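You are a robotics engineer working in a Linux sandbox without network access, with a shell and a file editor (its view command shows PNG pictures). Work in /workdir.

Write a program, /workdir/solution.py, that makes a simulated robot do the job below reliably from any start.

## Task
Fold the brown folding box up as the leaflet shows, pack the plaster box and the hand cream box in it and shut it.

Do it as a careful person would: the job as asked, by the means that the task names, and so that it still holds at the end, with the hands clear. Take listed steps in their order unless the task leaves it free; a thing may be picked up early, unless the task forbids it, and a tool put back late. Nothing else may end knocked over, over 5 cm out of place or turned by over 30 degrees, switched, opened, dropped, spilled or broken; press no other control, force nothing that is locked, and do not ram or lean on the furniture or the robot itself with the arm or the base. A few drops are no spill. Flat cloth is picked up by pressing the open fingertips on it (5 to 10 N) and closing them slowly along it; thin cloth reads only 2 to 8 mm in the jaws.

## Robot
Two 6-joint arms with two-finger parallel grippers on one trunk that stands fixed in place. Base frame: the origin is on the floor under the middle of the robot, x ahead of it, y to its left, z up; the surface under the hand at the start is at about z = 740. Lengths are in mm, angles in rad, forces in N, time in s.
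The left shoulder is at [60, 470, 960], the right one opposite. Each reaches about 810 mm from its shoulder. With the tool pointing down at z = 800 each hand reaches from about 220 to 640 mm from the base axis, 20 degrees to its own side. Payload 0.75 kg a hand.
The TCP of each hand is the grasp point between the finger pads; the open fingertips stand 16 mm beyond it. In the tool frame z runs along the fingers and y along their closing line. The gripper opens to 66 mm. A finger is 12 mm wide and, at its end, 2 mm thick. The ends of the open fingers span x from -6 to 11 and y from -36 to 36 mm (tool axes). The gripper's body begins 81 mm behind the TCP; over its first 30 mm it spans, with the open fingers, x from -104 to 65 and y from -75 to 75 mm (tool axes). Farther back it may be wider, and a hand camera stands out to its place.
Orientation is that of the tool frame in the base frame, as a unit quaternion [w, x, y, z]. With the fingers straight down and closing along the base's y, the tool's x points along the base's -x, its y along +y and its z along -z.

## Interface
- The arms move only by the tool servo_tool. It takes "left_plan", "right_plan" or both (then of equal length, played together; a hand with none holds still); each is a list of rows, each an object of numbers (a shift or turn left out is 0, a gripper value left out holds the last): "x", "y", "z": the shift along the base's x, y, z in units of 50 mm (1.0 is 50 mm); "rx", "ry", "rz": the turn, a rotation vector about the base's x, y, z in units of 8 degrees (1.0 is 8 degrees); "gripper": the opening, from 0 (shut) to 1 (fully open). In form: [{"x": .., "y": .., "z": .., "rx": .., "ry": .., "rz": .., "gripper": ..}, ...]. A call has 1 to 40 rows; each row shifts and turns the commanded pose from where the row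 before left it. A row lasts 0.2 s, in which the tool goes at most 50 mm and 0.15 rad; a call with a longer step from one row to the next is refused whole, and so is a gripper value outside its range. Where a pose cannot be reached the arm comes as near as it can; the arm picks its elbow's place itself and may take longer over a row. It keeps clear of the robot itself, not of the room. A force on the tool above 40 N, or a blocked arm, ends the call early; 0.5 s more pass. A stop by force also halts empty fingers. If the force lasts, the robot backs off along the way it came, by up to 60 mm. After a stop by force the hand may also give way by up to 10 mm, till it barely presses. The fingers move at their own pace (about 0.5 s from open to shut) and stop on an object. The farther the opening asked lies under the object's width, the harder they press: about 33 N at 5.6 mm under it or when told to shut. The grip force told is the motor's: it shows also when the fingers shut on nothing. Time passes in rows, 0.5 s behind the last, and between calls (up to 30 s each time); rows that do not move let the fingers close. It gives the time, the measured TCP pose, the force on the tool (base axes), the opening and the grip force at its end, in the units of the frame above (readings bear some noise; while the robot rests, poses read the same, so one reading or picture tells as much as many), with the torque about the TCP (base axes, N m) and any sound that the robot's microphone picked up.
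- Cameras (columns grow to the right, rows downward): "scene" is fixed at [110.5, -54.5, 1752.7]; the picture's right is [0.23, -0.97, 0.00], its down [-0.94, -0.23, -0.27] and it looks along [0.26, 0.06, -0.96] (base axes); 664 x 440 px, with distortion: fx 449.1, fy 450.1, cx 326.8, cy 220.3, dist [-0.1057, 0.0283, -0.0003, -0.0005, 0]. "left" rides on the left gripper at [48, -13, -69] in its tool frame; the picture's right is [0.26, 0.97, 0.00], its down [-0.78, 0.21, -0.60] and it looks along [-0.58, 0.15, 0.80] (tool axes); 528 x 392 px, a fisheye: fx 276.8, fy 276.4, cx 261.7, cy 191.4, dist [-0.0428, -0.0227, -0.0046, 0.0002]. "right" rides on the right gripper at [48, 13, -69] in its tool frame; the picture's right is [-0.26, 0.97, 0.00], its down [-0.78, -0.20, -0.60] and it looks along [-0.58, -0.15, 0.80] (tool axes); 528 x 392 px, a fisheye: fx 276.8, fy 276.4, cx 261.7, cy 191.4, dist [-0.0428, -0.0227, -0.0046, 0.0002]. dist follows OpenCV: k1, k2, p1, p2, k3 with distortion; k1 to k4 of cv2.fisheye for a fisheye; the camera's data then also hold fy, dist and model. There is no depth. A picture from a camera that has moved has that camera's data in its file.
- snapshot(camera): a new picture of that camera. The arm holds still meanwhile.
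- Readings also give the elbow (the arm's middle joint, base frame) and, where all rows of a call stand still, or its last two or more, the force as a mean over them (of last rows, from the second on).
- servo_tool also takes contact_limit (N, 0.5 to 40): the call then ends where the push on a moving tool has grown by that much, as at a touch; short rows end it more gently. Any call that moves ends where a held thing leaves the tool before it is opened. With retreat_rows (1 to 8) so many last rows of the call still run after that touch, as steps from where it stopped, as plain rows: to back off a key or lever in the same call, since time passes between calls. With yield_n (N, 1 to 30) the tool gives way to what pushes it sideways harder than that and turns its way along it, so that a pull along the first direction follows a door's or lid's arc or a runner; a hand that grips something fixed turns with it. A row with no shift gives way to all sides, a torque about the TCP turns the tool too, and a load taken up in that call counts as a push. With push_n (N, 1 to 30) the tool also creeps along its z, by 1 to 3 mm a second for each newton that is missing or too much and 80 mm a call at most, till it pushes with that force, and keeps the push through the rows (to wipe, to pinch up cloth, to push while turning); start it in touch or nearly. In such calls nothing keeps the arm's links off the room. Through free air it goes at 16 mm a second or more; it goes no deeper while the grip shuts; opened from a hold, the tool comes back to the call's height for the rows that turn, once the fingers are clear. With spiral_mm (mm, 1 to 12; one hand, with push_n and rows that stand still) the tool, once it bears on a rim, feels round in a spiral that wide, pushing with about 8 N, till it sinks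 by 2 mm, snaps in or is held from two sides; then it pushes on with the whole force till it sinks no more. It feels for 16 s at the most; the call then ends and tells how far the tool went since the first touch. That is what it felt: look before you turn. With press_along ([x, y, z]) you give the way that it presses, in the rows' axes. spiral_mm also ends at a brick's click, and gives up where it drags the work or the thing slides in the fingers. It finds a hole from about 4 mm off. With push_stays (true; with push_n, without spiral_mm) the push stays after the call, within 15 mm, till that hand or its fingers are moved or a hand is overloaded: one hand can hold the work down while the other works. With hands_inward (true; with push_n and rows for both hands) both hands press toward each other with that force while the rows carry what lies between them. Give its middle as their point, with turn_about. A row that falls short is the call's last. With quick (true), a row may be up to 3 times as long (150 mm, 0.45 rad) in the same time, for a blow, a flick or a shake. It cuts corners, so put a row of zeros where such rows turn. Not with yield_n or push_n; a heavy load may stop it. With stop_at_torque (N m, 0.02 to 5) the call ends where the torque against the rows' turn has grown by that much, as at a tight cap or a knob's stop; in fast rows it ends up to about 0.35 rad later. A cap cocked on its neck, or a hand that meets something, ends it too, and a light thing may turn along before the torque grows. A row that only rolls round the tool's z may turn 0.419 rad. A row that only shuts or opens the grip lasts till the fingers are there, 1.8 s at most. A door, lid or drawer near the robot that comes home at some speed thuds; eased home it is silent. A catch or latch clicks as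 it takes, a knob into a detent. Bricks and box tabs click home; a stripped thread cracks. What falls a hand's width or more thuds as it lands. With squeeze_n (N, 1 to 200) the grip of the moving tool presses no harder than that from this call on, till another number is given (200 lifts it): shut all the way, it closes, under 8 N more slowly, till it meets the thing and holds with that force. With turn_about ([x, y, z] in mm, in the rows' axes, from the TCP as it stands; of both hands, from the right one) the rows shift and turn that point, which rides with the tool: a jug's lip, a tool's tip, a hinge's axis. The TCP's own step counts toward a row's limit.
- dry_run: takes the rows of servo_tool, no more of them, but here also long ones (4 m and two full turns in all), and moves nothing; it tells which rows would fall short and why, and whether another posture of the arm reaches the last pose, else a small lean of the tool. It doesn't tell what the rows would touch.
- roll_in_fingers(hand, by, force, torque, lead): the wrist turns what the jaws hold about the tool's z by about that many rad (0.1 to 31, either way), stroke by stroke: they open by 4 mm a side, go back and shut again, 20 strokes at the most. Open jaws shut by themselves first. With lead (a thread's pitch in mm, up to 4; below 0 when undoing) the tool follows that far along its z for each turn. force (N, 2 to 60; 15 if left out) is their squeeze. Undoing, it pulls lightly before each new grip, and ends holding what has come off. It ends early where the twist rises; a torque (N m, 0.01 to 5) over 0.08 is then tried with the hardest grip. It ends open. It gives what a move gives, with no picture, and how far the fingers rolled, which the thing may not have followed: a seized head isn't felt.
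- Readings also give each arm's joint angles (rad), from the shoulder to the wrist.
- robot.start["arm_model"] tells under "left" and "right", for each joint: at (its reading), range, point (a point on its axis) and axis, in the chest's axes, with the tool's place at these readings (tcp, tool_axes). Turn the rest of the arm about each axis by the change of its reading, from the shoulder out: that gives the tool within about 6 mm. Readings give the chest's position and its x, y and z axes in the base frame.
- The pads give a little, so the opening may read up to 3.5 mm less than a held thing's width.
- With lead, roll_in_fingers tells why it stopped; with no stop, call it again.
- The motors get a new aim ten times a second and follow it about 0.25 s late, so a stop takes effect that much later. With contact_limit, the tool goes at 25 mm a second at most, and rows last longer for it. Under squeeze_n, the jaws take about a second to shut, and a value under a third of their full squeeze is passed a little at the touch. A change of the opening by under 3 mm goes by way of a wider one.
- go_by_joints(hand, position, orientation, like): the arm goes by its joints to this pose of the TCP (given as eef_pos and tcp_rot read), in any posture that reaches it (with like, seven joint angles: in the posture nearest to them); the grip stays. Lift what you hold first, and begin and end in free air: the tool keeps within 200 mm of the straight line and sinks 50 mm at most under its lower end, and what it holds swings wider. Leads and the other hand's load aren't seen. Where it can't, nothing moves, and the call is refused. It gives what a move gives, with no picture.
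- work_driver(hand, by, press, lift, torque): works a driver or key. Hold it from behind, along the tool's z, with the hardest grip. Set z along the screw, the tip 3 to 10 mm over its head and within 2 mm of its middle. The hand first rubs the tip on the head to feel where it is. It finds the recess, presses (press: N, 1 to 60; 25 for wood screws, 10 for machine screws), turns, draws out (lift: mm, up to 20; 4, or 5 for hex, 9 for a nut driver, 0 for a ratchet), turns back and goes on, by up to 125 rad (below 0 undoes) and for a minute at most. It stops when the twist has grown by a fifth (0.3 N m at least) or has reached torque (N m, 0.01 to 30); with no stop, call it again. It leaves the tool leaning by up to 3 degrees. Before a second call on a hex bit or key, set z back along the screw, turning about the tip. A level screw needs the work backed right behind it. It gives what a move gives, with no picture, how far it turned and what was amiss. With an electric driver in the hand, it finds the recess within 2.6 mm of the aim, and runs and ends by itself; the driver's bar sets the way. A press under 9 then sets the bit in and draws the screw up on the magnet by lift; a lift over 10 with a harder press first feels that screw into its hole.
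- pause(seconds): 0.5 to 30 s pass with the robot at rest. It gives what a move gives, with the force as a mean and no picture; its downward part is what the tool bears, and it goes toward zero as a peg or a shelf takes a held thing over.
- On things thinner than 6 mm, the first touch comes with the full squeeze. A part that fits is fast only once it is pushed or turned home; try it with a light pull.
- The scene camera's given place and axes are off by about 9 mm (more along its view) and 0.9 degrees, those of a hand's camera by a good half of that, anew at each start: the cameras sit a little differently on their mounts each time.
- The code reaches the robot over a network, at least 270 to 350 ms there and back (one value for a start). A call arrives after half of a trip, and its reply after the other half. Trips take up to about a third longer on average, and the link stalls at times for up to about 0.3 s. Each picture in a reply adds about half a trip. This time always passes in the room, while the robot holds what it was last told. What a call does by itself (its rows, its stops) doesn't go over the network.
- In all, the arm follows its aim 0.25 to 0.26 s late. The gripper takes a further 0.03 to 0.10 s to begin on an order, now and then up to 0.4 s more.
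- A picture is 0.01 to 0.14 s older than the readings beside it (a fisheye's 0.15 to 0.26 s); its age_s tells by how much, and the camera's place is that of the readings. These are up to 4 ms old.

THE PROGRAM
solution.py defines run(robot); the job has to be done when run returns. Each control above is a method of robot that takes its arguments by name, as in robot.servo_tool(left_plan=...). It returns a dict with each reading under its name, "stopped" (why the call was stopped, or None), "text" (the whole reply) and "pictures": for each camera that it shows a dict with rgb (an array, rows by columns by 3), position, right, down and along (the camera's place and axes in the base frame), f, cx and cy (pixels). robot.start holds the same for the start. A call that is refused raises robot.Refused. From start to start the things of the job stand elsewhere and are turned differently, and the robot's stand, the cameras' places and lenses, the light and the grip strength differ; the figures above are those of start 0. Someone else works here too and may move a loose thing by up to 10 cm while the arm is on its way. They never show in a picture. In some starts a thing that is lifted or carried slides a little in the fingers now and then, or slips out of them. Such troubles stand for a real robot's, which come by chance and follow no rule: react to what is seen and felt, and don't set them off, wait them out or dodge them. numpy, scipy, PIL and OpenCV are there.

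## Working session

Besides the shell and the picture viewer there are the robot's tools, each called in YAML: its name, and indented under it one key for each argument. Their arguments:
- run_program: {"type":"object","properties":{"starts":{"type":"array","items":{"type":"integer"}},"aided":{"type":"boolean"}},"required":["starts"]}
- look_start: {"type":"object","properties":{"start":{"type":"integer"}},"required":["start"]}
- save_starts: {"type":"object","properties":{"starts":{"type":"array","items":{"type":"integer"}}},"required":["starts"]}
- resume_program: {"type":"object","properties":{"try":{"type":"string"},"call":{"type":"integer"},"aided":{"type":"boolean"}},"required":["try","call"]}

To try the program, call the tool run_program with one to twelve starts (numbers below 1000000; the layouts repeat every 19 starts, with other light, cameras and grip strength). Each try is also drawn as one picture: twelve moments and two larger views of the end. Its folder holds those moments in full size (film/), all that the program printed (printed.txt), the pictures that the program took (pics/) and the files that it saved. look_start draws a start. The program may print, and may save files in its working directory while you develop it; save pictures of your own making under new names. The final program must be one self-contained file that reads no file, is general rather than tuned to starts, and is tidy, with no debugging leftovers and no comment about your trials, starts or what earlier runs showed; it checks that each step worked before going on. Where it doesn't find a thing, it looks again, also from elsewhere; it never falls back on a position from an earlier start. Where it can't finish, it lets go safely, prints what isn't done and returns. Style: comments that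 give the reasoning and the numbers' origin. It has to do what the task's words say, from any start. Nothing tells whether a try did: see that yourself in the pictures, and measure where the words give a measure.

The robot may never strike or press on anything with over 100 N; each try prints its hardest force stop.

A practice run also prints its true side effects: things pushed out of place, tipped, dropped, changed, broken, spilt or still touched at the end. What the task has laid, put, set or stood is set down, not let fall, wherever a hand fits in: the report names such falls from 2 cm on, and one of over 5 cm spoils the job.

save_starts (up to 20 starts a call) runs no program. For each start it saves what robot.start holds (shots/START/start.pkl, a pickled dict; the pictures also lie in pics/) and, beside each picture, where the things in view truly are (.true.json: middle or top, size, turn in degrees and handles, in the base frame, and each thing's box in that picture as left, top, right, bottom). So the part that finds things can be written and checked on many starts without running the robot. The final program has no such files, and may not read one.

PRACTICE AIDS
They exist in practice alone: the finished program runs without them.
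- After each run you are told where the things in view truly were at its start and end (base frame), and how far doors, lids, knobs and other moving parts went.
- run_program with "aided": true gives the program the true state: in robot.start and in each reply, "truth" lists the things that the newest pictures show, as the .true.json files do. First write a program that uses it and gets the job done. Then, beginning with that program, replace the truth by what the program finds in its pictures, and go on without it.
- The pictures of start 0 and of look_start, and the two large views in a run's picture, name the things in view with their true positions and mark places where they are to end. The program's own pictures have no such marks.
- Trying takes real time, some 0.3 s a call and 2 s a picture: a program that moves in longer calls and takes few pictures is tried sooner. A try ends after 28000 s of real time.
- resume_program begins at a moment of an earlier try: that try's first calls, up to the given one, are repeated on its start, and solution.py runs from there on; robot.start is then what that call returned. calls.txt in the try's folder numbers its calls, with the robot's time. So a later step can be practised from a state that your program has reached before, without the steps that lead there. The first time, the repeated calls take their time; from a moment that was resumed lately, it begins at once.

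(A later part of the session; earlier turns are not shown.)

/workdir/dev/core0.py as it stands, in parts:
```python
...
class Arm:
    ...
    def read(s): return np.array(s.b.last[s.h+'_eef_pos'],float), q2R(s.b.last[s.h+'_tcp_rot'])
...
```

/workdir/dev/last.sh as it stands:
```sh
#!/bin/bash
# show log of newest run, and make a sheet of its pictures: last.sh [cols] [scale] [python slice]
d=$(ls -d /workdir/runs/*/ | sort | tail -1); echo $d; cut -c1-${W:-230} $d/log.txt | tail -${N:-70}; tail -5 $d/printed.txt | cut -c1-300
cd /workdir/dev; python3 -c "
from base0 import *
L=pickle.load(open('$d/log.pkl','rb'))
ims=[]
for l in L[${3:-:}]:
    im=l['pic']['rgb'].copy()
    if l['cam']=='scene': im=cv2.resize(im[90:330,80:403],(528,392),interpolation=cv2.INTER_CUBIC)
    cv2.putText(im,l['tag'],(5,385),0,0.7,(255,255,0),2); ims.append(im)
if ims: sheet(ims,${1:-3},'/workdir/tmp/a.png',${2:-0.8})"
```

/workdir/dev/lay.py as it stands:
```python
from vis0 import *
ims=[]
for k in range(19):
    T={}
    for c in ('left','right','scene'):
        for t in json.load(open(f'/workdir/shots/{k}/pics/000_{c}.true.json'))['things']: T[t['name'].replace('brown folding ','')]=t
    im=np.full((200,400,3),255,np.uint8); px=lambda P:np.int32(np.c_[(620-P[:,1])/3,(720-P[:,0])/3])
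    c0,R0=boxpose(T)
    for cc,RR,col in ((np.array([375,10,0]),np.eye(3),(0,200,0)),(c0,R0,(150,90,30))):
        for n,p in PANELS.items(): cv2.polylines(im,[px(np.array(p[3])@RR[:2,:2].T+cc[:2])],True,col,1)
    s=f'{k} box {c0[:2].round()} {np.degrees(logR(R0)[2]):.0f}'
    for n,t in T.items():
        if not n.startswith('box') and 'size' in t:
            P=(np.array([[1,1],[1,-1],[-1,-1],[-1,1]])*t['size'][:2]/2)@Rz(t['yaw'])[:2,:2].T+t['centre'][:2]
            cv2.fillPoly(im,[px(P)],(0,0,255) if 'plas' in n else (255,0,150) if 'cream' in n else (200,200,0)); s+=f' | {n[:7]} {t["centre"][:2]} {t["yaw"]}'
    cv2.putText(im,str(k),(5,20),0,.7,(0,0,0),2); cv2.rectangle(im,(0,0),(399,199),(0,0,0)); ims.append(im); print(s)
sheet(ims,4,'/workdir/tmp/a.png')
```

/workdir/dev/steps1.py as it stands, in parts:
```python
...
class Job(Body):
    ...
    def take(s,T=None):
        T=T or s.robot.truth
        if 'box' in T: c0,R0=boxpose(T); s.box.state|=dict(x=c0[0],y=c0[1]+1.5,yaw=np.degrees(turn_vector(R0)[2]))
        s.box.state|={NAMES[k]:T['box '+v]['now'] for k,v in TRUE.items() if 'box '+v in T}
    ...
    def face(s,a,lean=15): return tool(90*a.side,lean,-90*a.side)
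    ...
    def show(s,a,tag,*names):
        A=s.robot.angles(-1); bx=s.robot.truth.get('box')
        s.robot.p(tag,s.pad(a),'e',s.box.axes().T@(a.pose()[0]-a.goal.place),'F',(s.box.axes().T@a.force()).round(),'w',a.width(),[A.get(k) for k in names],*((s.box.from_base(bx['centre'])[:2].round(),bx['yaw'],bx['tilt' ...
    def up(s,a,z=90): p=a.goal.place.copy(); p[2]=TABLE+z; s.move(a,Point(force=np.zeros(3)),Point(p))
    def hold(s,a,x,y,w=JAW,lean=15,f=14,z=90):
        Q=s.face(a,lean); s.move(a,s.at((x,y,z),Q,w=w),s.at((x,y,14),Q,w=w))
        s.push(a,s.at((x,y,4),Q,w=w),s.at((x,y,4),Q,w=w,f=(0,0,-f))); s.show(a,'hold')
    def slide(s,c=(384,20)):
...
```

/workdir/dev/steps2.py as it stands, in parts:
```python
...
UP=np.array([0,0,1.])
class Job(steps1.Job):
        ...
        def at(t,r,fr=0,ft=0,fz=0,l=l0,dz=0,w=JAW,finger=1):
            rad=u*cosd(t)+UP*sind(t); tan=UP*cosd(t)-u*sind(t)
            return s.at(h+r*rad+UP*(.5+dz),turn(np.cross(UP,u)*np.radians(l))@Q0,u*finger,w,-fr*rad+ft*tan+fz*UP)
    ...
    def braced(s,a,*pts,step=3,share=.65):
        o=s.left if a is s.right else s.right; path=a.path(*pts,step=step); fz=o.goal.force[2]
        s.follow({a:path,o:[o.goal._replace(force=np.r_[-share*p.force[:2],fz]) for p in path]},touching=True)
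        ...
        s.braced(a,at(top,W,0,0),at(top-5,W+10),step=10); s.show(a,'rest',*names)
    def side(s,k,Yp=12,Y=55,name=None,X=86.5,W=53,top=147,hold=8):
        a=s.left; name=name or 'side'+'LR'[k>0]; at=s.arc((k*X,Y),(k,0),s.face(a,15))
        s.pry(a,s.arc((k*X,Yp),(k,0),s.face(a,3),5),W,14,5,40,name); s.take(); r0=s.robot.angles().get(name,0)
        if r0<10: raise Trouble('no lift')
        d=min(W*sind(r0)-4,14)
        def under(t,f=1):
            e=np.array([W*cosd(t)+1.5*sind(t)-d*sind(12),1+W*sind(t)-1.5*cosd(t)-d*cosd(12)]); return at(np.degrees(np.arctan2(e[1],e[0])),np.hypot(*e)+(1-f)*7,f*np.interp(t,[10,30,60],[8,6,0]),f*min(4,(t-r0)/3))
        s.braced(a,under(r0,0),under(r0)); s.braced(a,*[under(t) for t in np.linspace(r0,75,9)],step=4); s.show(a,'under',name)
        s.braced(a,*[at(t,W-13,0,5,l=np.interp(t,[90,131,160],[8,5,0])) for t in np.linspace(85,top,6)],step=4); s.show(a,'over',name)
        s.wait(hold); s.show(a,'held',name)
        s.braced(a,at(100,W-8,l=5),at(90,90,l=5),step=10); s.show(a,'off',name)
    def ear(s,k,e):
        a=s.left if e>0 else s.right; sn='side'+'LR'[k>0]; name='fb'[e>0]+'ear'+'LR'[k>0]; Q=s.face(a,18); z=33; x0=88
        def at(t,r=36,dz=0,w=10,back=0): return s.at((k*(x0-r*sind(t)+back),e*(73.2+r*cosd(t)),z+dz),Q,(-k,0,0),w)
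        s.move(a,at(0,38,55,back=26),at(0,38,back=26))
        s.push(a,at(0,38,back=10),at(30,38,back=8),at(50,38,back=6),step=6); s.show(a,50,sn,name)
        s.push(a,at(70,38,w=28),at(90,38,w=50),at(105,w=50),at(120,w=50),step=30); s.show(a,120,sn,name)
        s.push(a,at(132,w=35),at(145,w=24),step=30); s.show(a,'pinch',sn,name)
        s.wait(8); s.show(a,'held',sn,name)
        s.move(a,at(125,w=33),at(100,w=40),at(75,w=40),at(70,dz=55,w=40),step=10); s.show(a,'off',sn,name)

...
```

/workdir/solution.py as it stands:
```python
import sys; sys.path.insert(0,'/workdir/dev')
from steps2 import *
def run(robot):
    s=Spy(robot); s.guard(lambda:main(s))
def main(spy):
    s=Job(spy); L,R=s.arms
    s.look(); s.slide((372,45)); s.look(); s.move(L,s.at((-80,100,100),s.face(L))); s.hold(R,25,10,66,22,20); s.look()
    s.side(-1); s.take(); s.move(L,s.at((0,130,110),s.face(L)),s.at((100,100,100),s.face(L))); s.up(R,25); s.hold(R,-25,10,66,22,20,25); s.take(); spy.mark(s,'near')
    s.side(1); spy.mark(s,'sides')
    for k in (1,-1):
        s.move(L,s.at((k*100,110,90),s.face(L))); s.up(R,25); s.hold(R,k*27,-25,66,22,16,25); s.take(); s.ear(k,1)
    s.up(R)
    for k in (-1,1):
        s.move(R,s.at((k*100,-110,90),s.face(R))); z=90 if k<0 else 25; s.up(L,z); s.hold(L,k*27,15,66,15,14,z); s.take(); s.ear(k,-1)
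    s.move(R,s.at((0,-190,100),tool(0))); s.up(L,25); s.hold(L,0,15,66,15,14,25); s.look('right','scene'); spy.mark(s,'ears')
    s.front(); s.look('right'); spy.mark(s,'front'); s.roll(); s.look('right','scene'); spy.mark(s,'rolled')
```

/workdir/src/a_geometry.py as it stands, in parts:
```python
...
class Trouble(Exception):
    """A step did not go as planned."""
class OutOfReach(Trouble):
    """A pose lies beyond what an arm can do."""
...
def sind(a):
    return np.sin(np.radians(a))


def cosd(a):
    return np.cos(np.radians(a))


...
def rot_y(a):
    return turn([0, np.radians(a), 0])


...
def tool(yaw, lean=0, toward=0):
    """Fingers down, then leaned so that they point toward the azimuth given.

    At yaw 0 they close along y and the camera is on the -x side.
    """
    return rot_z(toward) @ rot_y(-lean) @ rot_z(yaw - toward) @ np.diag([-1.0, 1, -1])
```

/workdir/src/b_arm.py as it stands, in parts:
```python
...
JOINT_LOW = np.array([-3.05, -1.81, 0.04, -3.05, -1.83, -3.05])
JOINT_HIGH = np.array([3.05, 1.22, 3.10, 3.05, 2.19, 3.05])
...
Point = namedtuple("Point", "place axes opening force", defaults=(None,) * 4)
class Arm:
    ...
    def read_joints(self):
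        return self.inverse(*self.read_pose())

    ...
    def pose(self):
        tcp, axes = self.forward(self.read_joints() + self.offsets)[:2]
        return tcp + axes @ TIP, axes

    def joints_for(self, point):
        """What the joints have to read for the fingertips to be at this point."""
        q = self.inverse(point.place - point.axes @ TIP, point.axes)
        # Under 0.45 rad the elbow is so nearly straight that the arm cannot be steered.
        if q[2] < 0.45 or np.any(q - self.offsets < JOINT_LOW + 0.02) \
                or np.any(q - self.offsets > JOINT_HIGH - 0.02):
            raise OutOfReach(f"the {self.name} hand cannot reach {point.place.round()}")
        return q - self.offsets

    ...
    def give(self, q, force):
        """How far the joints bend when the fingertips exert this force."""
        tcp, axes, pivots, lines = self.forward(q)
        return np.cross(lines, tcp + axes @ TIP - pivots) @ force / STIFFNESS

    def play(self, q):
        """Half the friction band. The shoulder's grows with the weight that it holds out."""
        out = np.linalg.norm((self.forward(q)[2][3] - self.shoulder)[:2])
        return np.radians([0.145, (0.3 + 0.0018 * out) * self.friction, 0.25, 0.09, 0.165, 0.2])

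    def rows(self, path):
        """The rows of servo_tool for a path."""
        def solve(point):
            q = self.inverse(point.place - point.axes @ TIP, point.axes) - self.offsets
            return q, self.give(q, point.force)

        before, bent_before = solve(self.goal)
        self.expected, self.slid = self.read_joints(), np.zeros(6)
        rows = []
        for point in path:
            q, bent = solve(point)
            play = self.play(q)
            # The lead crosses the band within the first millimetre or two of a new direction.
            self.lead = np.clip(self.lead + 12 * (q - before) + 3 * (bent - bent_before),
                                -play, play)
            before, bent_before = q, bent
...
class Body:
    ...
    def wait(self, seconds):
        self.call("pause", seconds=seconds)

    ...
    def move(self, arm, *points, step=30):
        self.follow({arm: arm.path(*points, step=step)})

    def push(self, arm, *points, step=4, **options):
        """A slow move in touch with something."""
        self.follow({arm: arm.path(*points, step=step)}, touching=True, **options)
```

```bash
cd /workdir && N=200 dev/last.sh 3 0.8 3: | grep -vE "^[0-9]+ (hold|push|half|under|over|50|120|pinch|slid) "
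```

```text
/workdir/runs/035_start9/
2 LOOK {'x': 421.8, 'y': 67.3, 'yaw': 3.6}
7 LOOK {'x': 376.9, 'y': 42.3, 'yaw': 2.9}
11 LOOK {'x': 378.8, 'y': 48.2, 'yaw': 3.3}
15 pried [-110.6   18.8   34.4] e [16.4  6.4  1.1] F [-5. -1. -1.] w 65.9 [62.2] [ 0. -2.] 3.0 0
16 rest [-136.2   13.8   36.3] e [ 1.9  1.8 -0.3] F [ 2. -2. -2.] w 65.9 [29.6] [ 0. -2.] 3.0 0
20 held [-56.4  57.2  22.8] e [-3.4  1.9  0.3] F [-7.  3. 10.] w 65.9 [148.9] [-0. -2.] 3.0 0
21 off [-86.1  55.8  90. ] e [ 0.4  1.1 -0.6] F [-0.  1. -2.] w 65.9 [88.0] [-0. -2.] 3.0 0
25 MARK near
29 pried [127.3  12.   30.9] e [ 0.2 -0.6 -2.8] F [17. -2.  4.] w 65.9 [36.0] [-1. -2.] 4.0 0
30 rest [136.7  14.3  27.9] e [-1.4  2.1 -8.3] F [-5.  4.  1.] w 65.9 [13.1] [-1. -2.] 4.0 0
34 held [57.  55.  28.5] e [4.1 0.  5.9] F [ 7. -1.  2.] w 65.9 [137.7] [-1. -2.] 4.0 0
35 off [86.3 55.4 85.7] e [-0.2  0.3 -4.5] F [ 0. -0. -2.] w 65.9 [81.5] [-1. -2.] 4.0 0
35 MARK sides
44 held [65.1 45.6 27.6] e [-2.3  2.  -5.5] F [-1.  2.  2.] w 24.2 [84.1, 148.2] [-1. -2.] 4.0 0
45 off [53.6 85.6 84.8] e [-0.5  0.1 -3.3] F [-0. -0. -2.] w 40.0 [81.4, 86.9] [-1. -2.] 4.0 0
54 held [-68.2  45.8  30.2] e [-0.8  2.1 -2.7] F [-1.  2.  0.] w 24.1 [86.8, 147.6] [-0. -2.] 4.0 0
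55 off [-53.2  86.   87.6] e [ 0.9  0.4 -0.5] F [ 1.  1. -3.] w 39.7 [85.7, 87.5] [-0. -2.] 4.0 0
65 held [-68.3 -46.1  28.4] e [-0.9 -2.4 -4.5] F [-1. -3.  1.] w 24.5 [81.7, 150.4] [ 0. -2.] 4.0 0
66 off [-53.7 -85.2  89.2] e [0.5 0.2 1.2] F [-1. -0. -2.] w 40.1 [82.1, 89.2] [ 0. -2.] 4.0 0
75 held [ 68.  -46.6  24.3] e [ 0.6 -3.  -8.8] F [-1. -4.  1.] w 24.2 [84.7, 147.0] [-0. -1.] 4.0 0
76 off [ 54.3 -83.8  84.8] e [ 0.1  1.7 -3.4] F [-1. -0. -1.] w 40.0 [81.5, 87.2] [-0. -1.] 4.0 0
82 LOOK {'near side': 82.1, 'near front ear': 89.1, 'near back ear': 87.4, 'far side': 81.5, 'far front ear': 87.1, 'far back ear': 86.8, 'x': 383.4, 'y': 41.1, 'yaw': 4.2}
82 MARK ears
86 pried [ -12.6 -158.6   54.5] e [-12.6  11.1  -3.6] F [ 1.  0. -2.] w 64.0 [0.9, -0.4, -0.2, 89.1, 87.1, 82.1, 81.5] [ 0. -2.] 4.0 0
87 rest [  -4.9 -185.3   51.6] e [-4.8 -1.8 -3.9] F [ 3.  3. -1.] w 64.0 [0.9, -0.4, -0.2, 89.1, 87.1, 82.1, 81.5] [-1. -2.] 4.0 0
89 up [ -5.1 -82.3  88.3] e [-5.  -2.  -8.3] F [-4. -5.  1.] w 19.9 [79.5, 14.4, 6.3, 89.1, 87.4, 82.1, 81.4] [ 0. -2.] 4.0 0
90 LOOK {'front wall': 79.6, 'wall top': 14.3, 'inner wall': 6.2, 'near side': 82.1, 'near front ear': 89.1, 'near back ear': 87.3, 'far side': 81.4, 'far front ear': 87.5, 'far back ear': 86.7, 'x': 383.8, 'y': 40.7, 'yaw': 4.5}
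90 MARK front
91 behind [  -3.7 -183.7   44.4] e [-3.8 -4.7 -4.5] F [1. 0. 1.] w 10.4 [38.4, 7.3, 1.3, 89.1, 87.2, 82.1, 81.4] [-1. -2.] 4.0 0
92 0 [ -3.8 -88.2  83.5] e [ -3.8  -6.2 -10.5] F [-3. -5. -0.] w 10.5 [80.1, 11.3, 4.0, 89.1, 87.6, 82.1, 81.4] [-1. -2.] 4.0 0
93 30 [ -1.8 -63.5  79.2] e [-1.9 -8.6 -9.5] F [-3. -8.  4.] w 24.2 [92.6, 19.5, 8.6, 107.9, 106.5, 81.8, 81.1] [-1. -2.] 4.0 0
94 60 [ -1.4 -48.   68.8] e [-1.7 -7.1 -6. ] F [-2. -4.  4.] w 41.6 [93.5, 52.0, 12.3, 118.0, 114.9, 81.1, 80.8] [-1. -2.] 5.0 0
96 90 [ -0.5 -42.   62.9] e [-0.3 -6.   7.1] F [ -7. -12.  20.] w 50.7 [93.7, 62.3, 14.8, 119.1, 116.1, 80.5, 81.4] [ 0. -1.] 5.0 0
97 110 [  0.8 -40.9  61.7] e [ 1.1 -2.5 18.4] F [-11. -14.  25.] w 46.3 [93.3, 63.2, 17.9, 120.0, 117.1, 81.8, 82.4] [0. 0.] 5.0 0
99 130 [  0.8 -41.2  60.1] e [ 1.   3.8 28. ] F [-13. -15.  29.] w 35.5 [92.9, 64.8, 19.2, 120.7, 117.9, 83.0, 83.4] [1. 0.] 5.0 0
100 150 [  1.1 -43.8  58.9] e [ 1.3 11.3 35.3] F [-10.  -8.  30.] w 25.9 [92.3, 67.4, 19.2, 120.3, 118.3, 84.4, 84.6] [1. 0.] 5.0 0
101    ! stopped in row 1 (right hand): the force on the tool passed its limit at 40 N (the readings are from after the stop); the commanded pose is now the measured one
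101 EXC Trouble('stopped in row 1 (right hand): the force on the tool passed its limit at 40 N (the readings are from after the stop); the commanded pose is now the measured one') ['<lambda>:4', 'main:16', 'roll:52', 'push:234', '
```

```bash
cd /workdir
python3 - <<'EOF'
s=open('src/b_arm.py').read()
s=s.replace("        before, bent_before = solve(self.goal)\n","        before, bent_before = self.read_joints(), solve(self.goal)[1]\n")
open('src/b_arm.py','w').write(s)
s=open('dev/steps2.py').read()
s=s.replace("top=147,hold","top=158,hold")
s=s.replace("""        s.braced(a,*[at(t,W-13,0,5,l=np.interp(t,[90,131,160],[8,5,0])) for t in np.linspace(85,top,6)],step=4); s.show(a,'over',name)
""","""        s.braced(a,*[at(t,W-13,0,np.interp(t,[130,160],[5,12]),l=np.interp(t,[90,131,160],[8,5,0]),dz=1) for t in np.linspace(85,top-4,6)],step=4); s.show(a,'over',name)
        goal=a.goal.place
        for i in range(3):
            e=goal-a.pose()[0]
            if np.linalg.norm(e)>1: s.push(a,Point(a.goal.place+e)); s.show(a,'more',name,'fearL','fearR')
""")
s=s.replace("""at(70,38,w=28),at(90,38,w=50),at(105,w=50),at(120,w=50),step=30)""","""at(70,38,w=28),at(85,38,w=44),at(105,38,w=44),at(106,38,w=37),at(120,38,w=33),step=30)""")
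s=s.replace("at(132,w=35),at(145,w=24),step=30)","at(132,w=28,back=-2),at(143,w=23,back=-3),step=30)")
s=s.replace("at(125,w=33),at(100,w=40),at(75,w=40),at(70,dz=55,w=40),step=10)","at(125,w=32,back=-3),at(100,38,w=39),at(75,38,w=39),at(70,38,dz=55,w=39),step=20)")
open('dev/steps2.py','w').write(s)
s=open('solution.py').read().replace("k*27","k*25")
open('solution.py','w').write(s)
EOF
sed -i 's/s.push(a,s.at((x,y,4),Q,w=w),s.at((x,y,4),Q,w=w,f=(0,0,-f)))/s.push(a,s.at((x,y,3),Q,w=w),s.at((x,y,3),Q,w=w,f=(0,0,-f)))/' dev/steps1.py
```

```text
(no output)
```

run_program:
  starts: [9]
  aided: true

```text
start 9: the program ran to its end; ended at 76 s after 28 calls; force stops 0; side effects: order box is still touched; picture: runs/036_start9/film.png
truly, at the start (base frame, mm): brown folding box middle [422.0, 66.0, 741.0], turned 4.0 degrees; plaster box middle [495.0, -320.0, 751.0], turned -171.0 degrees; brown folding box inside top [422.0, 68.0, 743.0], turned 4.0 degrees; hand cream box middle [576.0, -211.0, 753.0], turned 147.0 degrees; brown folding box inner wall middle [432.0, -96.0, 741.0], turned to -0.0 degrees (shut 90.0, open 0.0); brown folding box left side middle [309.0, 59.0, 741.0], turned to -0.0 degrees (shut 90.0, open 0.0); brown folding box left back ear middle [302.0, 161.0, 741.0], turned to 0.0 degrees (shut 90.0, open 0.0); brown folding box wall top middle [430.0, -67.0, 741.0], turned to -0.0 degrees (shut 90.0, open 0.0); brown folding box back wall middle [415.0, 169.0, 741.0], turned to -0.0 degrees (shut 90.0, open 0.0); brown folding box left front ear middle [316.0, -44.0, 741.0], turned to -0.0 degrees (shut 90.0, open 0.0); brown folding box front wall middle [428.0, -37.0, 741.0], turned to -0.0 degrees (shut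 90.0, open 0.0); brown folding box left lid wing middle [307.0, 263.0, 741.0], turned to 0.0 degrees (shut 90.0, open 0.0); yellow-taped parcel middle [388.0, -435.0, 761.0], turned -93.0 degrees; brown folding box lid middle [409.0, 267.0, 741.0], turned to 0.0 degrees (shut 90.0, open 0.0); brown folding box right side middle [535.0, 73.0, 741.0], turned to -0.0 degrees (shut 90.0, open 0.0); brown folding box right back ear middle [528.0, 175.0, 741.0], turned to 0.0 degrees (shut 90.0, open 0.0)
truly, at the end (base frame, mm): brown folding box middle [379.0, 43.0, 741.0], turned 2.0 degrees; plaster box middle [495.0, -320.0, 751.0], turned -171.0 degrees; brown folding box inside top [379.0, 45.0, 743.0], turned 2.0 degrees; hand cream box middle [576.0, -211.0, 753.0], turned 147.0 degrees; brown folding box left side middle [291.0, 40.0, 768.0], turned to 88.2 degrees (shut 90.0, open 0.0); brown folding box right back ear middle [487.0, 150.0, 742.0], turned to 0.1 degrees (shut 90.0, open 0.0); brown folding box back wall middle [374.0, 146.0, 741.0], turned to 0.1 degrees (shut 90.0, open 0.0); brown folding box front wall middle [383.0, -60.0, 742.0], turned to 0.1 degrees (shut 90.0, open 0.0); brown folding box left back ear middle [269.0, 135.0, 767.0], turned to -37.5 degrees (shut 90.0, open 0.0); brown folding box left front ear middle [276.0, -56.0, 767.0], turned to -41.6 degrees (shut 90.0, open 0.0); brown folding box wall top middle [384.0, -90.0, 742.0], turned to 0.0 degrees (shut 90.0, open 0.0); brown folding box right side middle [492.0, 48.0, 742.0], turned to 0.1 degrees (shut 90.0, open 0.0); brown folding box right lid wing middle [472.0, 252.0, 742.0], turned to 0.0 degrees (shut 90.0, open 0.0); brown folding box inner wall middle [385.0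, -119.0, 742.0], turned to -0.0 degrees (shut 90.0, open 0.0); brown folding box lid middle [370.0, 244.0, 742.0], turned to -0.0 degrees (shut 90.0, open 0.0); brown folding box right front ear middle [496.0, -54.0, 742.0], turned to -0.0 degrees (shut 90.0, open 0.0)
truly, parts that move: brown folding box inner wall turns from 90 (shut) to 0 (open) degrees: -0 at the start, -0 to -0 on the way, -0 at the end; brown folding box left side turns from 90 (shut) to 0 (open) degrees: -0 at the start, -0 to 159.5 on the way, 88.2 at the end; brown folding box left back ear turns from 90 (shut) to 0 (open) degrees: 0 at the start, -66.9 to 0.2 on the way, -37.5 at the end; brown folding box wall top turns from 90 (shut) to 0 (open) degrees: -0 at the start, -0 to -0 on the way, 0 at the end; brown folding box back wall turns from 90 (shut) to 0 (open) degrees: -0 at the start, -0 to 0.2 on the way, 0.1 at the end; brown folding box left front ear turns from 90 (shut) to 0 (open) degrees: -0 at the start, -73.5 to -0 on the way, -41.6 at the end; brown folding box front wall turns from 90 (shut) to 0 (open) degrees: -0 at the start, -0 to 0.2 on the way, 0.1 at the end; brown folding box left lid wing turns from 90 (shut) to 0 (open) degrees: 0 at the start, 0 to 0 on the way, 0 at the end
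```

```bash
cd /workdir && N=200 W=170 dev/last.sh 3 0.8 3: | grep -vE "^[0-9]+ (hold|under|pinch|slid) "
```

```text
/workdir/runs/036_start9/
2 LOOK {'x': 421.8, 'y': 67.3, 'yaw': 3.6}
7 LOOK {'x': 377.2, 'y': 43.5, 'yaw': 2.4}
11 LOOK {'x': 377.7, 'y': 45.2, 'yaw': 2.6}
13 push [-139.7   16.6   -2.7] e [-0.2  3.6 -2.7] F [-19.   3.   2.] w 66.1 [0.2] [ 0. -1.] 3.0 0
14 half [-137.2   16.3   14.8] e [-0.9  2.9 -3.1] F [-17.   4.  -1.] w 66.1 [19.4] [ 0. -2.] 3.0 0
15 pried [-110.8   18.1   35. ] e [16.2  5.6  2. ] F [-4. -1. -1.] w 66.0 [62.0] [ 0. -2.] 3.0 0
16 rest [-137.    12.9   37.2] e [1.1 0.8 0.8] F [ 2. -3. -1.] w 66.0 [29.0] [ 0. -2.] 3.0 0
19 over [-56.6  56.2  22.3] e [-6.   0.8  3.2] F [-11.   7.  23.] w 66.0 [148.1] [-0. -2.] 3.0 0
20 more [-53.3  56.4  16.4] e [-8.7  1.8  0.3] F [-13.   8.  22.] w 66.0 [159.2, -71.9, -0.0] [-0. -2.] 3.0 0
21 more [-53.1  56.5  16.2] e [-11.3   2.8  -3.1] F [-14.   7.  20.] w 66.0 [159.5, -73.2, -0.0] [-0. -2.] 3.0 0
22 more [-53.1  56.4  16.5] e [-13.8   3.8  -6.4] F [-16.   6.  13.] w 66.1 [159.2, -73.5, -0.0] [-0. -2.] 3.0 0
23 held [-51.6  55.7  16.9] e [-12.3   3.1  -5.9] F [-14.   4.  11.] w 66.0 [159.1] [ 1. -2.] 3.0 0
24 off [-86.9  55.1  89.5] e [-0.5  0.1 -0.9] F [ 0.  1. -3.] w 66.0 [94.8] [ 1. -2.] 3.0 0
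28 MARK near
28 EXC OutOfReach('the left hand cannot reach [490.  65. 823.]') ['<lambda>:4', 'main:9', 'side:22', 'pry:15', 'move:230', 'path:108', 'joints_for:100']
```

```bash
cd /workdir && python3 - <<'EOF'
s=open('dev/steps2.py').read()
s=s.replace("Yp=12,Y=55","Yp=28,Y=50")
s=s.replace("        if r0<10: raise Trouble('no lift')\n","        if r0<10: raise Trouble('no lift')\n        if X>85: s.up(s.right,15); s.hold(s.right,-20*k,-25,66,22,16,15); s.take()\n")
s=s.replace("for i in range(3):\n            e=goal-a.pose()[0]\n            if np.linalg.norm(e)>1:","for i in range(3):\n            e=(goal-a.pose()[0])*UP\n            if e[2]<-1:")
s=s.replace("""s.move(a,at(0,38,55,back=26),at(0,38,back=26))
        s.push(a,at(0,38,back=10)""","""s.move(a,at(-55,25,55,back=12),at(-55,25,back=12))
        s.push(a,at(-25,34,back=10),at(0,38,back=10)""")
open('dev/steps2.py','w').write(s)
s=open('solution.py').read().replace("k*25","k*21").replace("(372,45)","(376,72)").replace("25,10,66,22","25,28,66,26")
open('solution.py','w').write(s)
EOF
```

```text
(no output)
```

run_program:
  starts: [9]
  aided: true

```text
start 9: the program ran to its end; ended at 26 s after 10 calls; force stops 0; side effects: order box is still touched; picture: runs/037_start9/film.png
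truly, at the start (base frame, mm): brown folding box middle [422.0, 66.0, 741.0], turned 4.0 degrees; plaster box middle [495.0, -320.0, 751.0], turned -171.0 degrees; brown folding box inside top [422.0, 68.0, 743.0], turned 4.0 degrees; hand cream box middle [576.0, -211.0, 753.0], turned 147.0 degrees; brown folding box inner wall middle [432.0, -96.0, 741.0], turned to -0.0 degrees (shut 90.0, open 0.0); brown folding box left side middle [309.0, 59.0, 741.0], turned to -0.0 degrees (shut 90.0, open 0.0); brown folding box left back ear middle [302.0, 161.0, 741.0], turned to 0.0 degrees (shut 90.0, open 0.0); brown folding box wall top middle [430.0, -67.0, 741.0], turned to -0.0 degrees (shut 90.0, open 0.0); brown folding box back wall middle [415.0, 169.0, 741.0], turned to -0.0 degrees (shut 90.0, open 0.0); brown folding box left front ear middle [316.0, -44.0, 741.0], turned to -0.0 degrees (shut 90.0, open 0.0); brown folding box front wall middle [428.0, -37.0, 741.0], turned to -0.0 degrees (shut 90.0, open 0.0); brown folding box left lid wing middle [307.0, 263.0, 741.0], turned to 0.0 degrees (shut 90.0, open 0.0); yellow-taped parcel middle [388.0, -435.0, 761.0], turned -93.0 degrees; brown folding box lid middle [409.0, 267.0, 741.0], turned to 0.0 degrees (shut 90.0, open 0.0); brown folding box right side middle [535.0, 73.0, 741.0], turned to -0.0 degrees (shut 90.0, open 0.0); brown folding box right back ear middle [528.0, 175.0, 741.0], turned to 0.0 degrees (shut 90.0, open 0.0)
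truly, at the end (base frame, mm): brown folding box middle [381.0, 74.0, 741.0], turned 3.0 degrees; plaster box middle [495.0, -320.0, 751.0], turned -171.0 degrees; brown folding box inside top [381.0, 76.0, 743.0], turned 3.0 degrees; hand cream box middle [576.0, -211.0, 753.0], turned 147.0 degrees; brown folding box back wall middle [375.0, 177.0, 741.0], turned to 0.1 degrees (shut 90.0, open 0.0); brown folding box right side middle [494.0, 80.0, 742.0], turned to 0.1 degrees (shut 90.0, open 0.0); brown folding box front wall middle [387.0, -29.0, 742.0], turned to 0.6 degrees (shut 90.0, open 0.0); brown folding box left back ear middle [262.0, 170.0, 742.0], turned to 0.1 degrees (shut 90.0, open 0.0); brown folding box right back ear middle [488.0, 183.0, 742.0], turned to 0.1 degrees (shut 90.0, open 0.0); brown folding box left side middle [268.0, 68.0, 742.0], turned to 0.1 degrees (shut 90.0, open 0.0); brown folding box right front ear middle [499.0, -22.0, 742.0], turned to -0.0 degrees (shut 90.0, open 0.0); brown folding box wall top middle [388.0, -59.0, 742.0], turned to 0.0 degrees (shut 90.0, open 0.0); brown folding box left lid wing middle [267.0, 272.0, 742.0], turned to 0.0 degrees (shut 90.0, open 0.0); brown folding box lid middle [370.0, 275.0, 742.0], turned to -0.0 degrees (shut 90.0, open 0.0); brown folding box inner wall middle [390.0, -88.0, 742.0], turned to 0.0 degrees (shut 90.0, open 0.0); brown folding box left front ear middle [274.0, -35.0, 742.0], turned to -0.0 degrees (shut 90.0, open 0.0)
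truly, parts that move: brown folding box inner wall turns from 90 (shut) to 0 (open) degrees: -0 at the start, -0 to -0 on the way, 0 at the end; brown folding box left side turns from 90 (shut) to 0 (open) degrees: -0 at the start, -0 to 0.1 on the way, 0.1 at the end; brown folding box left back ear turns from 90 (shut) to 0 (open) degrees: 0 at the start, 0 to 0.1 on the way, 0.1 at the end; brown folding box wall top turns from 90 (shut) to 0 (open) degrees: -0 at the start, -0 to -0 on the way, 0 at the end; brown folding box back wall turns from 90 (shut) to 0 (open) degrees: -0 at the start, -0 to 0.1 on the way, 0.1 at the end; brown folding box left front ear turns from 90 (shut) to 0 (open) degrees: -0 at the start, -0 to -0 on the way, -0 at the end; brown folding box front wall turns from 90 (shut) to 0 (open) degrees: -0 at the start, -0 to 0.7 on the way, 0.6 at the end; brown folding box left lid wing turns from 90 (shut) to 0 (open) degrees: 0 at the start, 0 to 0 on the way, 0 at the end
```

```bash
cd /workdir && N=200 W=170 dev/last.sh 3 0.8 3: | grep -vE "^[0-9]+ (hold|under|pinch|slid|rest) "
```

```text
/workdir/runs/037_start9/
2 LOOK {'x': 421.8, 'y': 67.3, 'yaw': 3.6}
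7 LOOK {'x': 379.7, 'y': 72.2, 'yaw': 3.0}
10    ! right hand out of reach, approached as far as the arm can: row 8 (row 8: joint 2 at its end (1 is at the shoulder); short by 11.0 mm and 0.017 rad)
10 EXC Trouble('a move fell short') ['<lambda>:4', 'main:7', 'hold:29', 'push:234', 'follow:224']
```

```bash
cd /workdir && python3 - <<'EOF'
s=open('src/b_arm.py').read()
s=s.replace("""        if q[2] < 0.45 or np.any(q - self.offsets < JOINT_LOW + 0.02) \\
                or np.any(q - self.offsets > JOINT_HIGH - 0.02):
            raise OutOfReach(f"the {self.name} hand cannot reach {point.place.round()}")
        return q - self.offsets""","""        if min(q[2], aim[2]) < 0.35 or np.any(aim - self.play(q) < JOINT_LOW + 0.01) \\
                or np.any(aim + self.play(q) > JOINT_HIGH - 0.01):
            raise OutOfReach(f"the {self.name} hand cannot reach {point.place.round()}")
        return q""").replace("""point.axes)
        # Under 0.45 rad""","""point.axes) - self.offsets
        aim = q + self.give(q, point.force)
        # Under 0.35 rad""")
open('src/b_arm.py','w').write(s)
EOF
cat > dev/t10.py <<'EOF'
from steps2 import *
class S:
    def load(s,run,n):
        U=pickle.Unpickler(open(f'/workdir/runs/{run}/state{n}.pkl','rb')); U.persistent_load=lambda i:s; return U.load()
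s=S().load('035_start9',25); L,R=s.arms; s.box.state|=dict(x=0,y=0,yaw=0)
for a in s.arms: a.offsets*=0
def lim(a,f):
    for y in range(-300*a.side,400*a.side,5*a.side):
        try: a.joints_for(f(y)); return y
        except OutOfReach: pass
for m in (0,15,22,30,40): print('R hold max y, lean',m,[lim(R,lambda y:s.at((x,y,3),s.face(R,m),f=(9,0,-20))) for x in (340,360,380,400,420)])
for m in (0,5,10): print('L pry min y',m,[lim(L,lambda y:s.at((x,y,1),rot_y(5)@s.face(L,m),(1,0,0),f=(0,0,-3))) for x in (500,510,520,530,540)])
print('R down max y z=20',[lim(R,lambda y:s.at((x,y,20),tool(0))) for x in (300,340,380,420,500,550,600,630)])
print('R down max y z=100',[lim(R,lambda y:s.at((x,y,100),tool(0))) for x in (300,340,380,420,500,550,600,630)])
EOF
cd dev; python3 t10.py; python3 lay.py | head -22
```

```text
R hold max y, lean 0 [50, 35, 25, 10, -5]
R hold max y, lean 15 [100, 90, 75, 65, 50]
R hold max y, lean 22 [120, 110, 100, 85, 70]
R hold max y, lean 30 [145, 130, 120, 105, 90]
R hold max y, lean 40 [165, 150, 140, 125, 110]
L pry min y 0 [55, 65, 80, 90, 100]
L pry min y 5 [35, 50, 60, 70, 85]
L pry min y 10 [20, 30, 40, 55, 65]
R down max y z=20 [75, 55, 30, 0, -70, -135, -225, -305]
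R down max y z=100 [70, 55, 30, 0, -75, -135, -225, -305]
0 box [420.  70.] 11 | plaster [569.0, -234.0] 138.0 | hand cr [347.0, -199.0] -101.0 | yellow- [338.0, -435.0] -93.0
1 box [395. 141.] -1 | plaster [509.0, -233.0] -142.0 | hand cr [315.0, -154.0] -117.0 | green-t [338.0, -757.0] -89.0 | red-tap [338.0, -664.0] -88.0 | purple- [338.0, -571.0] -91.0 | orange- [338.0, -478.0] -87.0 | route b [515.0, -570.0] -90.0
2 box [440.  -8.] 12 | plaster [527.0, -322.0] 170.0 | hand cr [338.0, -326.0] 142.0
3 box [420. 142.] -2 | plaster [514.0, -264.0] -161.0 | hand cr [370.0, -257.0] 52.0 | yellow- [338.0, -385.0] -93.0 | orange- [338.0, -478.0] -87.0
4 box [434. 161.] 12 | plaster [495.0, -186.0] 42.0 | hand cr [325.0, -140.0] -122.0 | yellow- [338.0, -335.0] -93.0
5 box [391. 131.] 18 | plaster [535.0, -159.0] 93.0 | hand cr [371.0, -178.0] 66.0 | yellow- [338.0, -335.0] -93.0
6 box [412.  75.] 28 | plaster [567.0, -120.0] -144.0 | hand cr [478.0, -262.0] 107.0 | yellow- [338.0, -385.0] -93.0
7 box [423.  -5.] -16 | plaster [566.0, -283.0] -97.0 | hand cr [392.0, -302.0] 133.0 | yellow- [338.0, -435.0] -93.0 | orange- [338.0, -528.0] -87.0 | purple- [338.0, -621.0] -91.0
8 box [420. 134.] -33 | plaster [509.0, -188.0] -29.0 | hand cr [346.0, -104.0] 2.0
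9 box [422.  66.] 4 | plaster [495.0, -320.0] -171.0 | hand cr [576.0, -211.0] 147.0 | yellow- [388.0, -435.0] -93.0
10 box [427. 254.] -21 | plaster [455.0, -29.0] 104.0 | hand cr [352.0, -82.0] 105.0 | yellow- [338.0, -235.0] -93.0 | orange- [338.0, -328.0] -87.0
11 box [403. 169.] 10 | plaster [488.0, -129.0] 141.0 | hand cr [372.0, -137.0] -65.0
12 box [425. 147.] 23 | plaster [501.0, -161.0] 13.0 | hand cr [357.0, -140.0] 13.0 | yellow- [338.0, -335.0] -93.0 | orange- [338.0, -428.0] -87.0
13 box [463. 143.] 22 | plaster [507.0, -172.0] -128.0 | hand cr [383.0, -90.0] 152.0 | yellow- [338.0, -335.0] -93.0 | orange- [338.0, -428.0] -87.0
14 box [420.  69.] -14 | plaster [548.0, -192.0] 93.0 | hand cr [367.0, -225.0] -145.0 | yellow- [388.0, -335.0] -93.0 | orange- [388.0, -428.0] -87.0
15 box [434.  48.] -10 | plaster [288.0, -292.0] 76.0 | hand cr [613.0, -180.0] 54.0 | yellow- [338.0, -435.0] -93.0
16 box [362.  34.] 5 | plaster [445.0, -274.0] 85.0 | hand cr [326.0, -396.0] -168.0 | yellow- [338.0, -485.0] -93.0 | orange- [338.0, -578.0] -87.0
17 box [354.  75.] -8 | plaster [633.0, -130.0] 8.0 | hand cr [405.0, -208.0] 169.0
18 box [392.  78.] 32 | plaster [474.0, -170.0] 173.0 | hand cr [366.0, -270.0] 68.0
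```

```bash
cd /workdir && sed -i 's/(376,72)/(376,64)/; s/25,28,66,26/20,5,66,22/g' solution.py
```

```text
(no output)
```

run_program:
  starts: [9]
  aided: true

```text
start 9: the program ran to its end; ended at 157 s after 59 calls; force stops 0; side effects: order box is still touched; picture: runs/038_start9/film.png
truly, at the start (base frame, mm): brown folding box middle [422.0, 66.0, 741.0], turned 4.0 degrees; plaster box middle [495.0, -320.0, 751.0], turned -171.0 degrees; brown folding box inside top [422.0, 68.0, 743.0], turned 4.0 degrees; hand cream box middle [576.0, -211.0, 753.0], turned 147.0 degrees; brown folding box inner wall middle [432.0, -96.0, 741.0], turned to -0.0 degrees (shut 90.0, open 0.0); brown folding box left side middle [309.0, 59.0, 741.0], turned to -0.0 degrees (shut 90.0, open 0.0); brown folding box left back ear middle [302.0, 161.0, 741.0], turned to 0.0 degrees (shut 90.0, open 0.0); brown folding box wall top middle [430.0, -67.0, 741.0], turned to -0.0 degrees (shut 90.0, open 0.0); brown folding box back wall middle [415.0, 169.0, 741.0], turned to -0.0 degrees (shut 90.0, open 0.0); brown folding box left front ear middle [316.0, -44.0, 741.0], turned to -0.0 degrees (shut 90.0, open 0.0); brown folding box front wall middle [428.0, -37.0, 741.0], turned to -0.0 degrees (shut 90.0, open 0.0); brown folding box left lid wing middle [307.0, 263.0, 741.0], turned to 0.0 degrees (shut 90.0, open 0.0); yellow-taped parcel middle [388.0, -435.0, 761.0], turned -93.0 degrees; brown folding box lid middle [409.0, 267.0, 741.0], turned to 0.0 degrees (shut 90.0, open 0.0); brown folding box right side middle [535.0, 73.0, 741.0], turned to -0.0 degrees (shut 90.0, open 0.0); brown folding box right back ear middle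 [528.0, 175.0, 741.0], turned to 0.0 degrees (shut 90.0, open 0.0)
truly, at the end (base frame, mm): brown folding box middle [369.0, 67.0, 741.0], turned 11.0 degrees; plaster box middle [495.0, -320.0, 751.0], turned -171.0 degrees; brown folding box inside top [369.0, 69.0, 743.0], turned 11.0 degrees; hand cream box middle [576.0, -211.0, 753.0], turned 147.0 degrees; brown folding box left back ear middle [249.0, 142.0, 768.0], turned to -38.4 degrees (shut 90.0, open 0.0); brown folding box front wall middle [389.0, -34.0, 742.0], turned to 0.7 degrees (shut 90.0, open 0.0); brown folding box left side middle [285.0, 51.0, 768.0], turned to 91.3 degrees (shut 90.0, open 0.0); brown folding box wall top middle [394.0, -64.0, 742.0], turned to -0.0 degrees (shut 90.0, open 0.0); brown folding box left front ear middle [284.0, -46.0, 768.0], turned to -41.7 degrees (shut 90.0, open 0.0); brown folding box right side middle [455.0, 83.0, 768.0], turned to 89.5 degrees (shut 90.0, open 0.0); brown folding box inner wall middle [400.0, -93.0, 743.0], turned to -0.0 degrees (shut 90.0, open 0.0); brown folding box left lid wing middle [231.0, 249.0, 742.0], turned to 0.1 degrees (shut 90.0, open 0.0); brown folding box back wall middle [350.0, 169.0, 741.0], turned to 0.0 degrees (shut 90.0, open 0.0); brown folding box right front ear middle [492.0, -6.0, 768.0], turned to -41.8 degrees (shut 90.0, open 0.0); brown folding box right back ear middle [433.0, 184.0, 768.0], turned to 4.6 degrees (shut 90.0, open 0.0); brown folding box lid middle [332.0, 265.0, 742.0], turned to -0.0 degrees (shut 90.0, open 0.0)
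truly, parts that move: brown folding box inner wall turns from 90 (shut) to 0 (open) degrees: -0 at the start, -0 to -0 on the way, -0 at the end; brown folding box left side turns from 90 (shut) to 0 (open) degrees: -0 at the start, -0 to 159.7 on the way, 91.3 at the end; brown folding box left back ear turns from 90 (shut) to 0 (open) degrees: 0 at the start, -68.8 to 0.1 on the way, -38.4 at the end; brown folding box wall top turns from 90 (shut) to 0 (open) degrees: -0 at the start, -0 to -0 on the way, -0 at the end; brown folding box back wall turns from 90 (shut) to 0 (open) degrees: -0 at the start, -3.2 to 0.4 on the way, 0 at the end; brown folding box left front ear turns from 90 (shut) to 0 (open) degrees: -0 at the start, -74.4 to -0 on the way, -41.7 at the end; brown folding box front wall turns from 90 (shut) to 0 (open) degrees: -0 at the start, -0 to 1.2 on the way, 0.7 at the end; brown folding box left lid wing turns from 90 (shut) to 0 (open) degrees: 0 at the start, 0 to 0.1 on the way, 0.1 at the end
```

```bash
cd /workdir && N=200 W=170 dev/last.sh 3 0.8 3: | grep -vE "^[0-9]+ (hold|under|pinch|slid|rest) "
```

```text
/workdir/runs/038_start9/
2 LOOK {'x': 421.8, 'y': 67.3, 'yaw': 3.6}
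7 LOOK {'x': 378.2, 'y': 63.4, 'yaw': 2.5}
11 LOOK {'x': 379.9, 'y': 66.7, 'yaw': 2.8}
13 push [-139.8   32.4   -2.2] e [-0.3  3.7 -2.5] F [-19.   3.   1.] w 66.1 [0.4] [-0. -2.] 3.0 0
14 half [-137.3   32.3   14.9] e [-1.   3.1 -3.3] F [-17.   4.  -1.] w 66.1 [19.2] [-0. -2.] 3.0 0
15 pried [-115.7   32.6   35. ] e [11.4  3.9  1.4] F [-3.  0. -2.] w 66.0 [57.4] [-0. -2.] 3.0 0
22 over [-57.1  51.3  22.6] e [-6.5  0.9  3.4] F [-10.   8.  24.] w 66.0 [147.9] [-0. -2.] 3.0 0
23 more [-54.3  51.5  17.1] e [-3.8  1.4  1.1] F [-7.  3. 18.] w 66.0 [157.9, -64.6, 0.0] [-0. -2.] 3.0 0
24 held [-53.5  51.2  15.8] e [-3.   1.2 -0.1] F [-9.  5. 21.] w 66.0 [159.7] [-0. -2.] 2.0 0
25 off [-87.5  50.2  89.6] e [-1.   0.3 -1.1] F [ 1.  0. -2.] w 66.0 [94.8] [-0. -2.] 2.0 0
29 MARK near
31 push [136.9  28.3  -0.4] e [-2.6 -0.2 -0.5] F [22. -3.  7.] w 66.1 [0.1] [-0. -1.] 3.0 0
32 half [134.   29.3  16.7] e [-2.3  0.6 -1.3] F [22. -3. -0.] w 66.1 [18.7] [-0. -1.] 3.0 0
33 pried [124.9  29.4  33.8] e [-2.2  0.7 -0.1] F [18. -2.  6.] w 66.0 [39.9] [-0. -1.] 3.0 0
40 over [52.6 50.2 27.1] e [2.1 0.4 7.6] F [10. -4.  9.] w 66.0 [142.4] [-1. -1.] 4.0 0
41 more [53.1 49.3 23. ] e [ 2.6 -0.7 10.9] F [ 2.  5. 20.] w 66.0 [146.5, -41.8, -25.9] [-1. -2.] 4.0 0
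42 more [52.6 48.7 20.6] e [ 2.  -1.2 11.9] F [ 1.  5. 23.] w 66.0 [150.3, -41.8, -39.2] [-1. -2.] 4.0 0
43 held [50.  48.3 15.2] e [-0.5 -1.5  6.6] F [ 1.  2. 22.] w 66.0 [159.9] [-1. -2.] 4.0 0
44 off [82.9 49.9 84.6] e [-3.6 -0.2 -5.3] F [-2.  1. -2.] w 66.0 [95.0] [-1. -2.] 4.0 0
44 MARK sides
50 50 [ 74.  107.9  33.2] e [ 9.  10.4  0.2] F [11.  3. -2.] w 8.9 [98.7, 18.3] [-1. -2.] 4.0 0
51 120 [75.9 84.  32.5] e [20.7 30.3 -0.2] F [ 1. 24. 10.] w 31.9 [98.9, 29.1] [-4. -5.] 6.0 1
53 held [83.6 72.7 31.4] e [20.2 28.5 -1.4] F [ 4. 24. 10.] w 22.3 [97.9, 28.3] [-3. -7.] 5.0 1
54 off [49.8 86.6 84.1] e [-2.5  0.4 -4.1] F [-1. -0. -2.] w 39.3 [89.5, 4.6] [-14.  -3.] 11.0 0
59    ! left hand out of reach, approached as far as the arm can: row 5 (row 5: the arm would meet the robot's body; short by 28.0 mm and 0.0 rad)
59 EXC Trouble('a move fell short') ['<lambda>:4', 'main:11', 'ear:39', 'move:231', 'follow:225']
```

```bash
cd /workdir
python3 - <<'EOF'
s=open('dev/steps2.py').read()
i=s.index("        s.move(a,at(-55"); j=s.index("        s.push(a,at(132")
s=s[:i]+'''        def low(t,w,r=45,dz=0): return s.at((k*(x0-r*sind(t)),e*(73.2+r*cosd(t)+5),11+dz),Q,(k,0,0),w)
        s.move(a,low(-50,66,60,70),low(-50,66,60))
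        s.push(a,low(0,66),low(25,50),low(50,30),step=8); s.show(a,50,sn,name)
        s.push(a,low(75,30),low(100,30),step=8); s.show(a,100,sn,name); s.wait(5)
        s.move(a,low(70,30),low(35,30,62),at(32,68,w=44),step=15); s.show(a,'rest',sn,name)
        s.push(a,at(105,38,w=44),step=10); s.push(a,at(106,38,w=37),at(120,38,w=33),step=30); s.show(a,120,sn,name)
'''+s[j:]
open('dev/steps2.py','w').write(s)
s=open('solution.py').read().replace("k*21","k*18")
i=s.index("    s=Job(spy)"); j=s.index("    for k in (1,-1)")
open('dev/exp_head.txt','w').write(s[i:j])
s=s[:i]+"    s=spy.load('038_start9',44); L,R=s.arms\n"+s[j:]
open('solution.py','w').write(s)
EOF
```

```text
(no output)
```

resume_program:
  try: "038_start9"
  call: 44
  aided: true

```text
start 9: the program ran to its end; ended at 328 s after 81 calls; force stops 0; side effects: order box is still touched; order box front is still touched; order box inner is still touched; picture: runs/039_start9/film.png
truly, at the start (base frame, mm): brown folding box middle [422.0, 66.0, 741.0], turned 4.0 degrees; plaster box middle [495.0, -320.0, 751.0], turned -171.0 degrees; brown folding box inside top [422.0, 68.0, 743.0], turned 4.0 degrees; hand cream box middle [576.0, -211.0, 753.0], turned 147.0 degrees; brown folding box inner wall middle [432.0, -96.0, 741.0], turned to -0.0 degrees (shut 90.0, open 0.0); brown folding box left side middle [309.0, 59.0, 741.0], turned to -0.0 degrees (shut 90.0, open 0.0); brown folding box left back ear middle [302.0, 161.0, 741.0], turned to 0.0 degrees (shut 90.0, open 0.0); brown folding box wall top middle [430.0, -67.0, 741.0], turned to -0.0 degrees (shut 90.0, open 0.0); brown folding box back wall middle [415.0, 169.0, 741.0], turned to -0.0 degrees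 (shut 90.0, open 0.0); brown folding box left front ear middle [316.0, -44.0, 741.0], turned to -0.0 degrees (shut 90.0, open 0.0); brown folding box front wall middle [428.0, -37.0, 741.0], turned to -0.0 degrees (shut 90.0, open 0.0); brown folding box left lid wing middle [307.0, 263.0, 741.0], turned to 0.0 degrees (shut 90.0, open 0.0); yellow-taped parcel middle [388.0, -435.0, 761.0], turned -93.0 degrees; brown folding box lid middle [409.0, 267.0, 741.0], turned to 0.0 degrees (shut 90.0, open 0.0); brown folding box right side middle [535.0, 73.0, 741.0], turned to -0.0 degrees (shut 90.0, open 0.0); brown folding box right back ear middle [528.0, 175.0, 741.0], turned to 0.0 degrees (shut 90.0, open 0.0)
truly, at the end (base frame, mm): brown folding box middle [382.0, 61.0, 741.0], turned 4.0 degrees; plaster box middle [495.0, -320.0, 751.0], turned -171.0 degrees; brown folding box inside top [382.0, 63.0, 743.0], turned 4.0 degrees; hand cream box middle [576.0, -211.0, 753.0], turned 147.0 degrees; brown folding box wall top middle [388.0, -12.0, 794.0], turned to 96.4 degrees (shut 90.0, open 0.0); brown folding box inner wall middle [386.0, 7.0, 773.0], turned to 47.0 degrees (shut 90.0, open 0.0); brown folding box front wall middle [388.0, -15.0, 768.0], turned to 89.2 degrees (shut 90.0, open 0.0); brown folding box right front ear middle [445.0, -8.0, 768.0], turned to 89.6 degrees (shut 90.0, open 0.0); brown folding box left front ear middle [331.0, -16.0, 768.0], turned to 89.6 degrees (shut 90.0, open 0.0); brown folding box right back ear middle [434.0, 142.0, 768.0], turned to 84.2 degrees (shut 90.0, open 0.0); brown folding box left back ear middle [320.0, 132.0, 768.0], turned to 87.0 degrees (shut 90.0, open 0.0); brown folding box back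 wall middle [375.0, 164.0, 742.0], turned to 0.1 degrees (shut 90.0, open 0.0); brown folding box right side middle [469.0, 68.0, 768.0], turned to 90.2 degrees (shut 90.0, open 0.0); brown folding box left side middle [296.0, 55.0, 768.0], turned to 90.2 degrees (shut 90.0, open 0.0); brown folding box lid middle [368.0, 262.0, 742.0], turned to -0.1 degrees (shut 90.0, open 0.0); brown folding box right lid wing middle [469.0, 273.0, 742.0], turned to 0.0 degrees (shut 90.0, open 0.0)
truly, parts that move: brown folding box inner wall turns from 90 (shut) to 0 (open) degrees: -0 at the start, -1.1 to 49.4 on the way, 47 at the end; brown folding box left side turns from 90 (shut) to 0 (open) degrees: -0 at the start, -0 to 159.7 on the way, 90.2 at the end; brown folding box left back ear turns from 90 (shut) to 0 (open) degrees: 0 at the start, -68.8 to 146.9 on the way, 87 at the end; brown folding box wall top turns from 90 (shut) to 0 (open) degrees: -0 at the start, -0 to 97.6 on the way, 96.4 at the end; brown folding box back wall turns from 90 (shut) to 0 (open) degrees: -0 at the start, -0 to 0.2 on the way, 0.1 at the end; brown folding box left front ear turns from 90 (shut) to 0 (open) degrees: -0 at the start, -74.4 to 149 on the way, 89.6 at the end; brown folding box front wall turns from 90 (shut) to 0 (open) degrees: -0 at the start, -0 to 90.5 on the way, 89.2 at the end; brown folding box left lid wing turns from 90 (shut) to 0 (open) degrees: 0 at the start, 0 to 0.1 on the way, 0.1 at the end
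```

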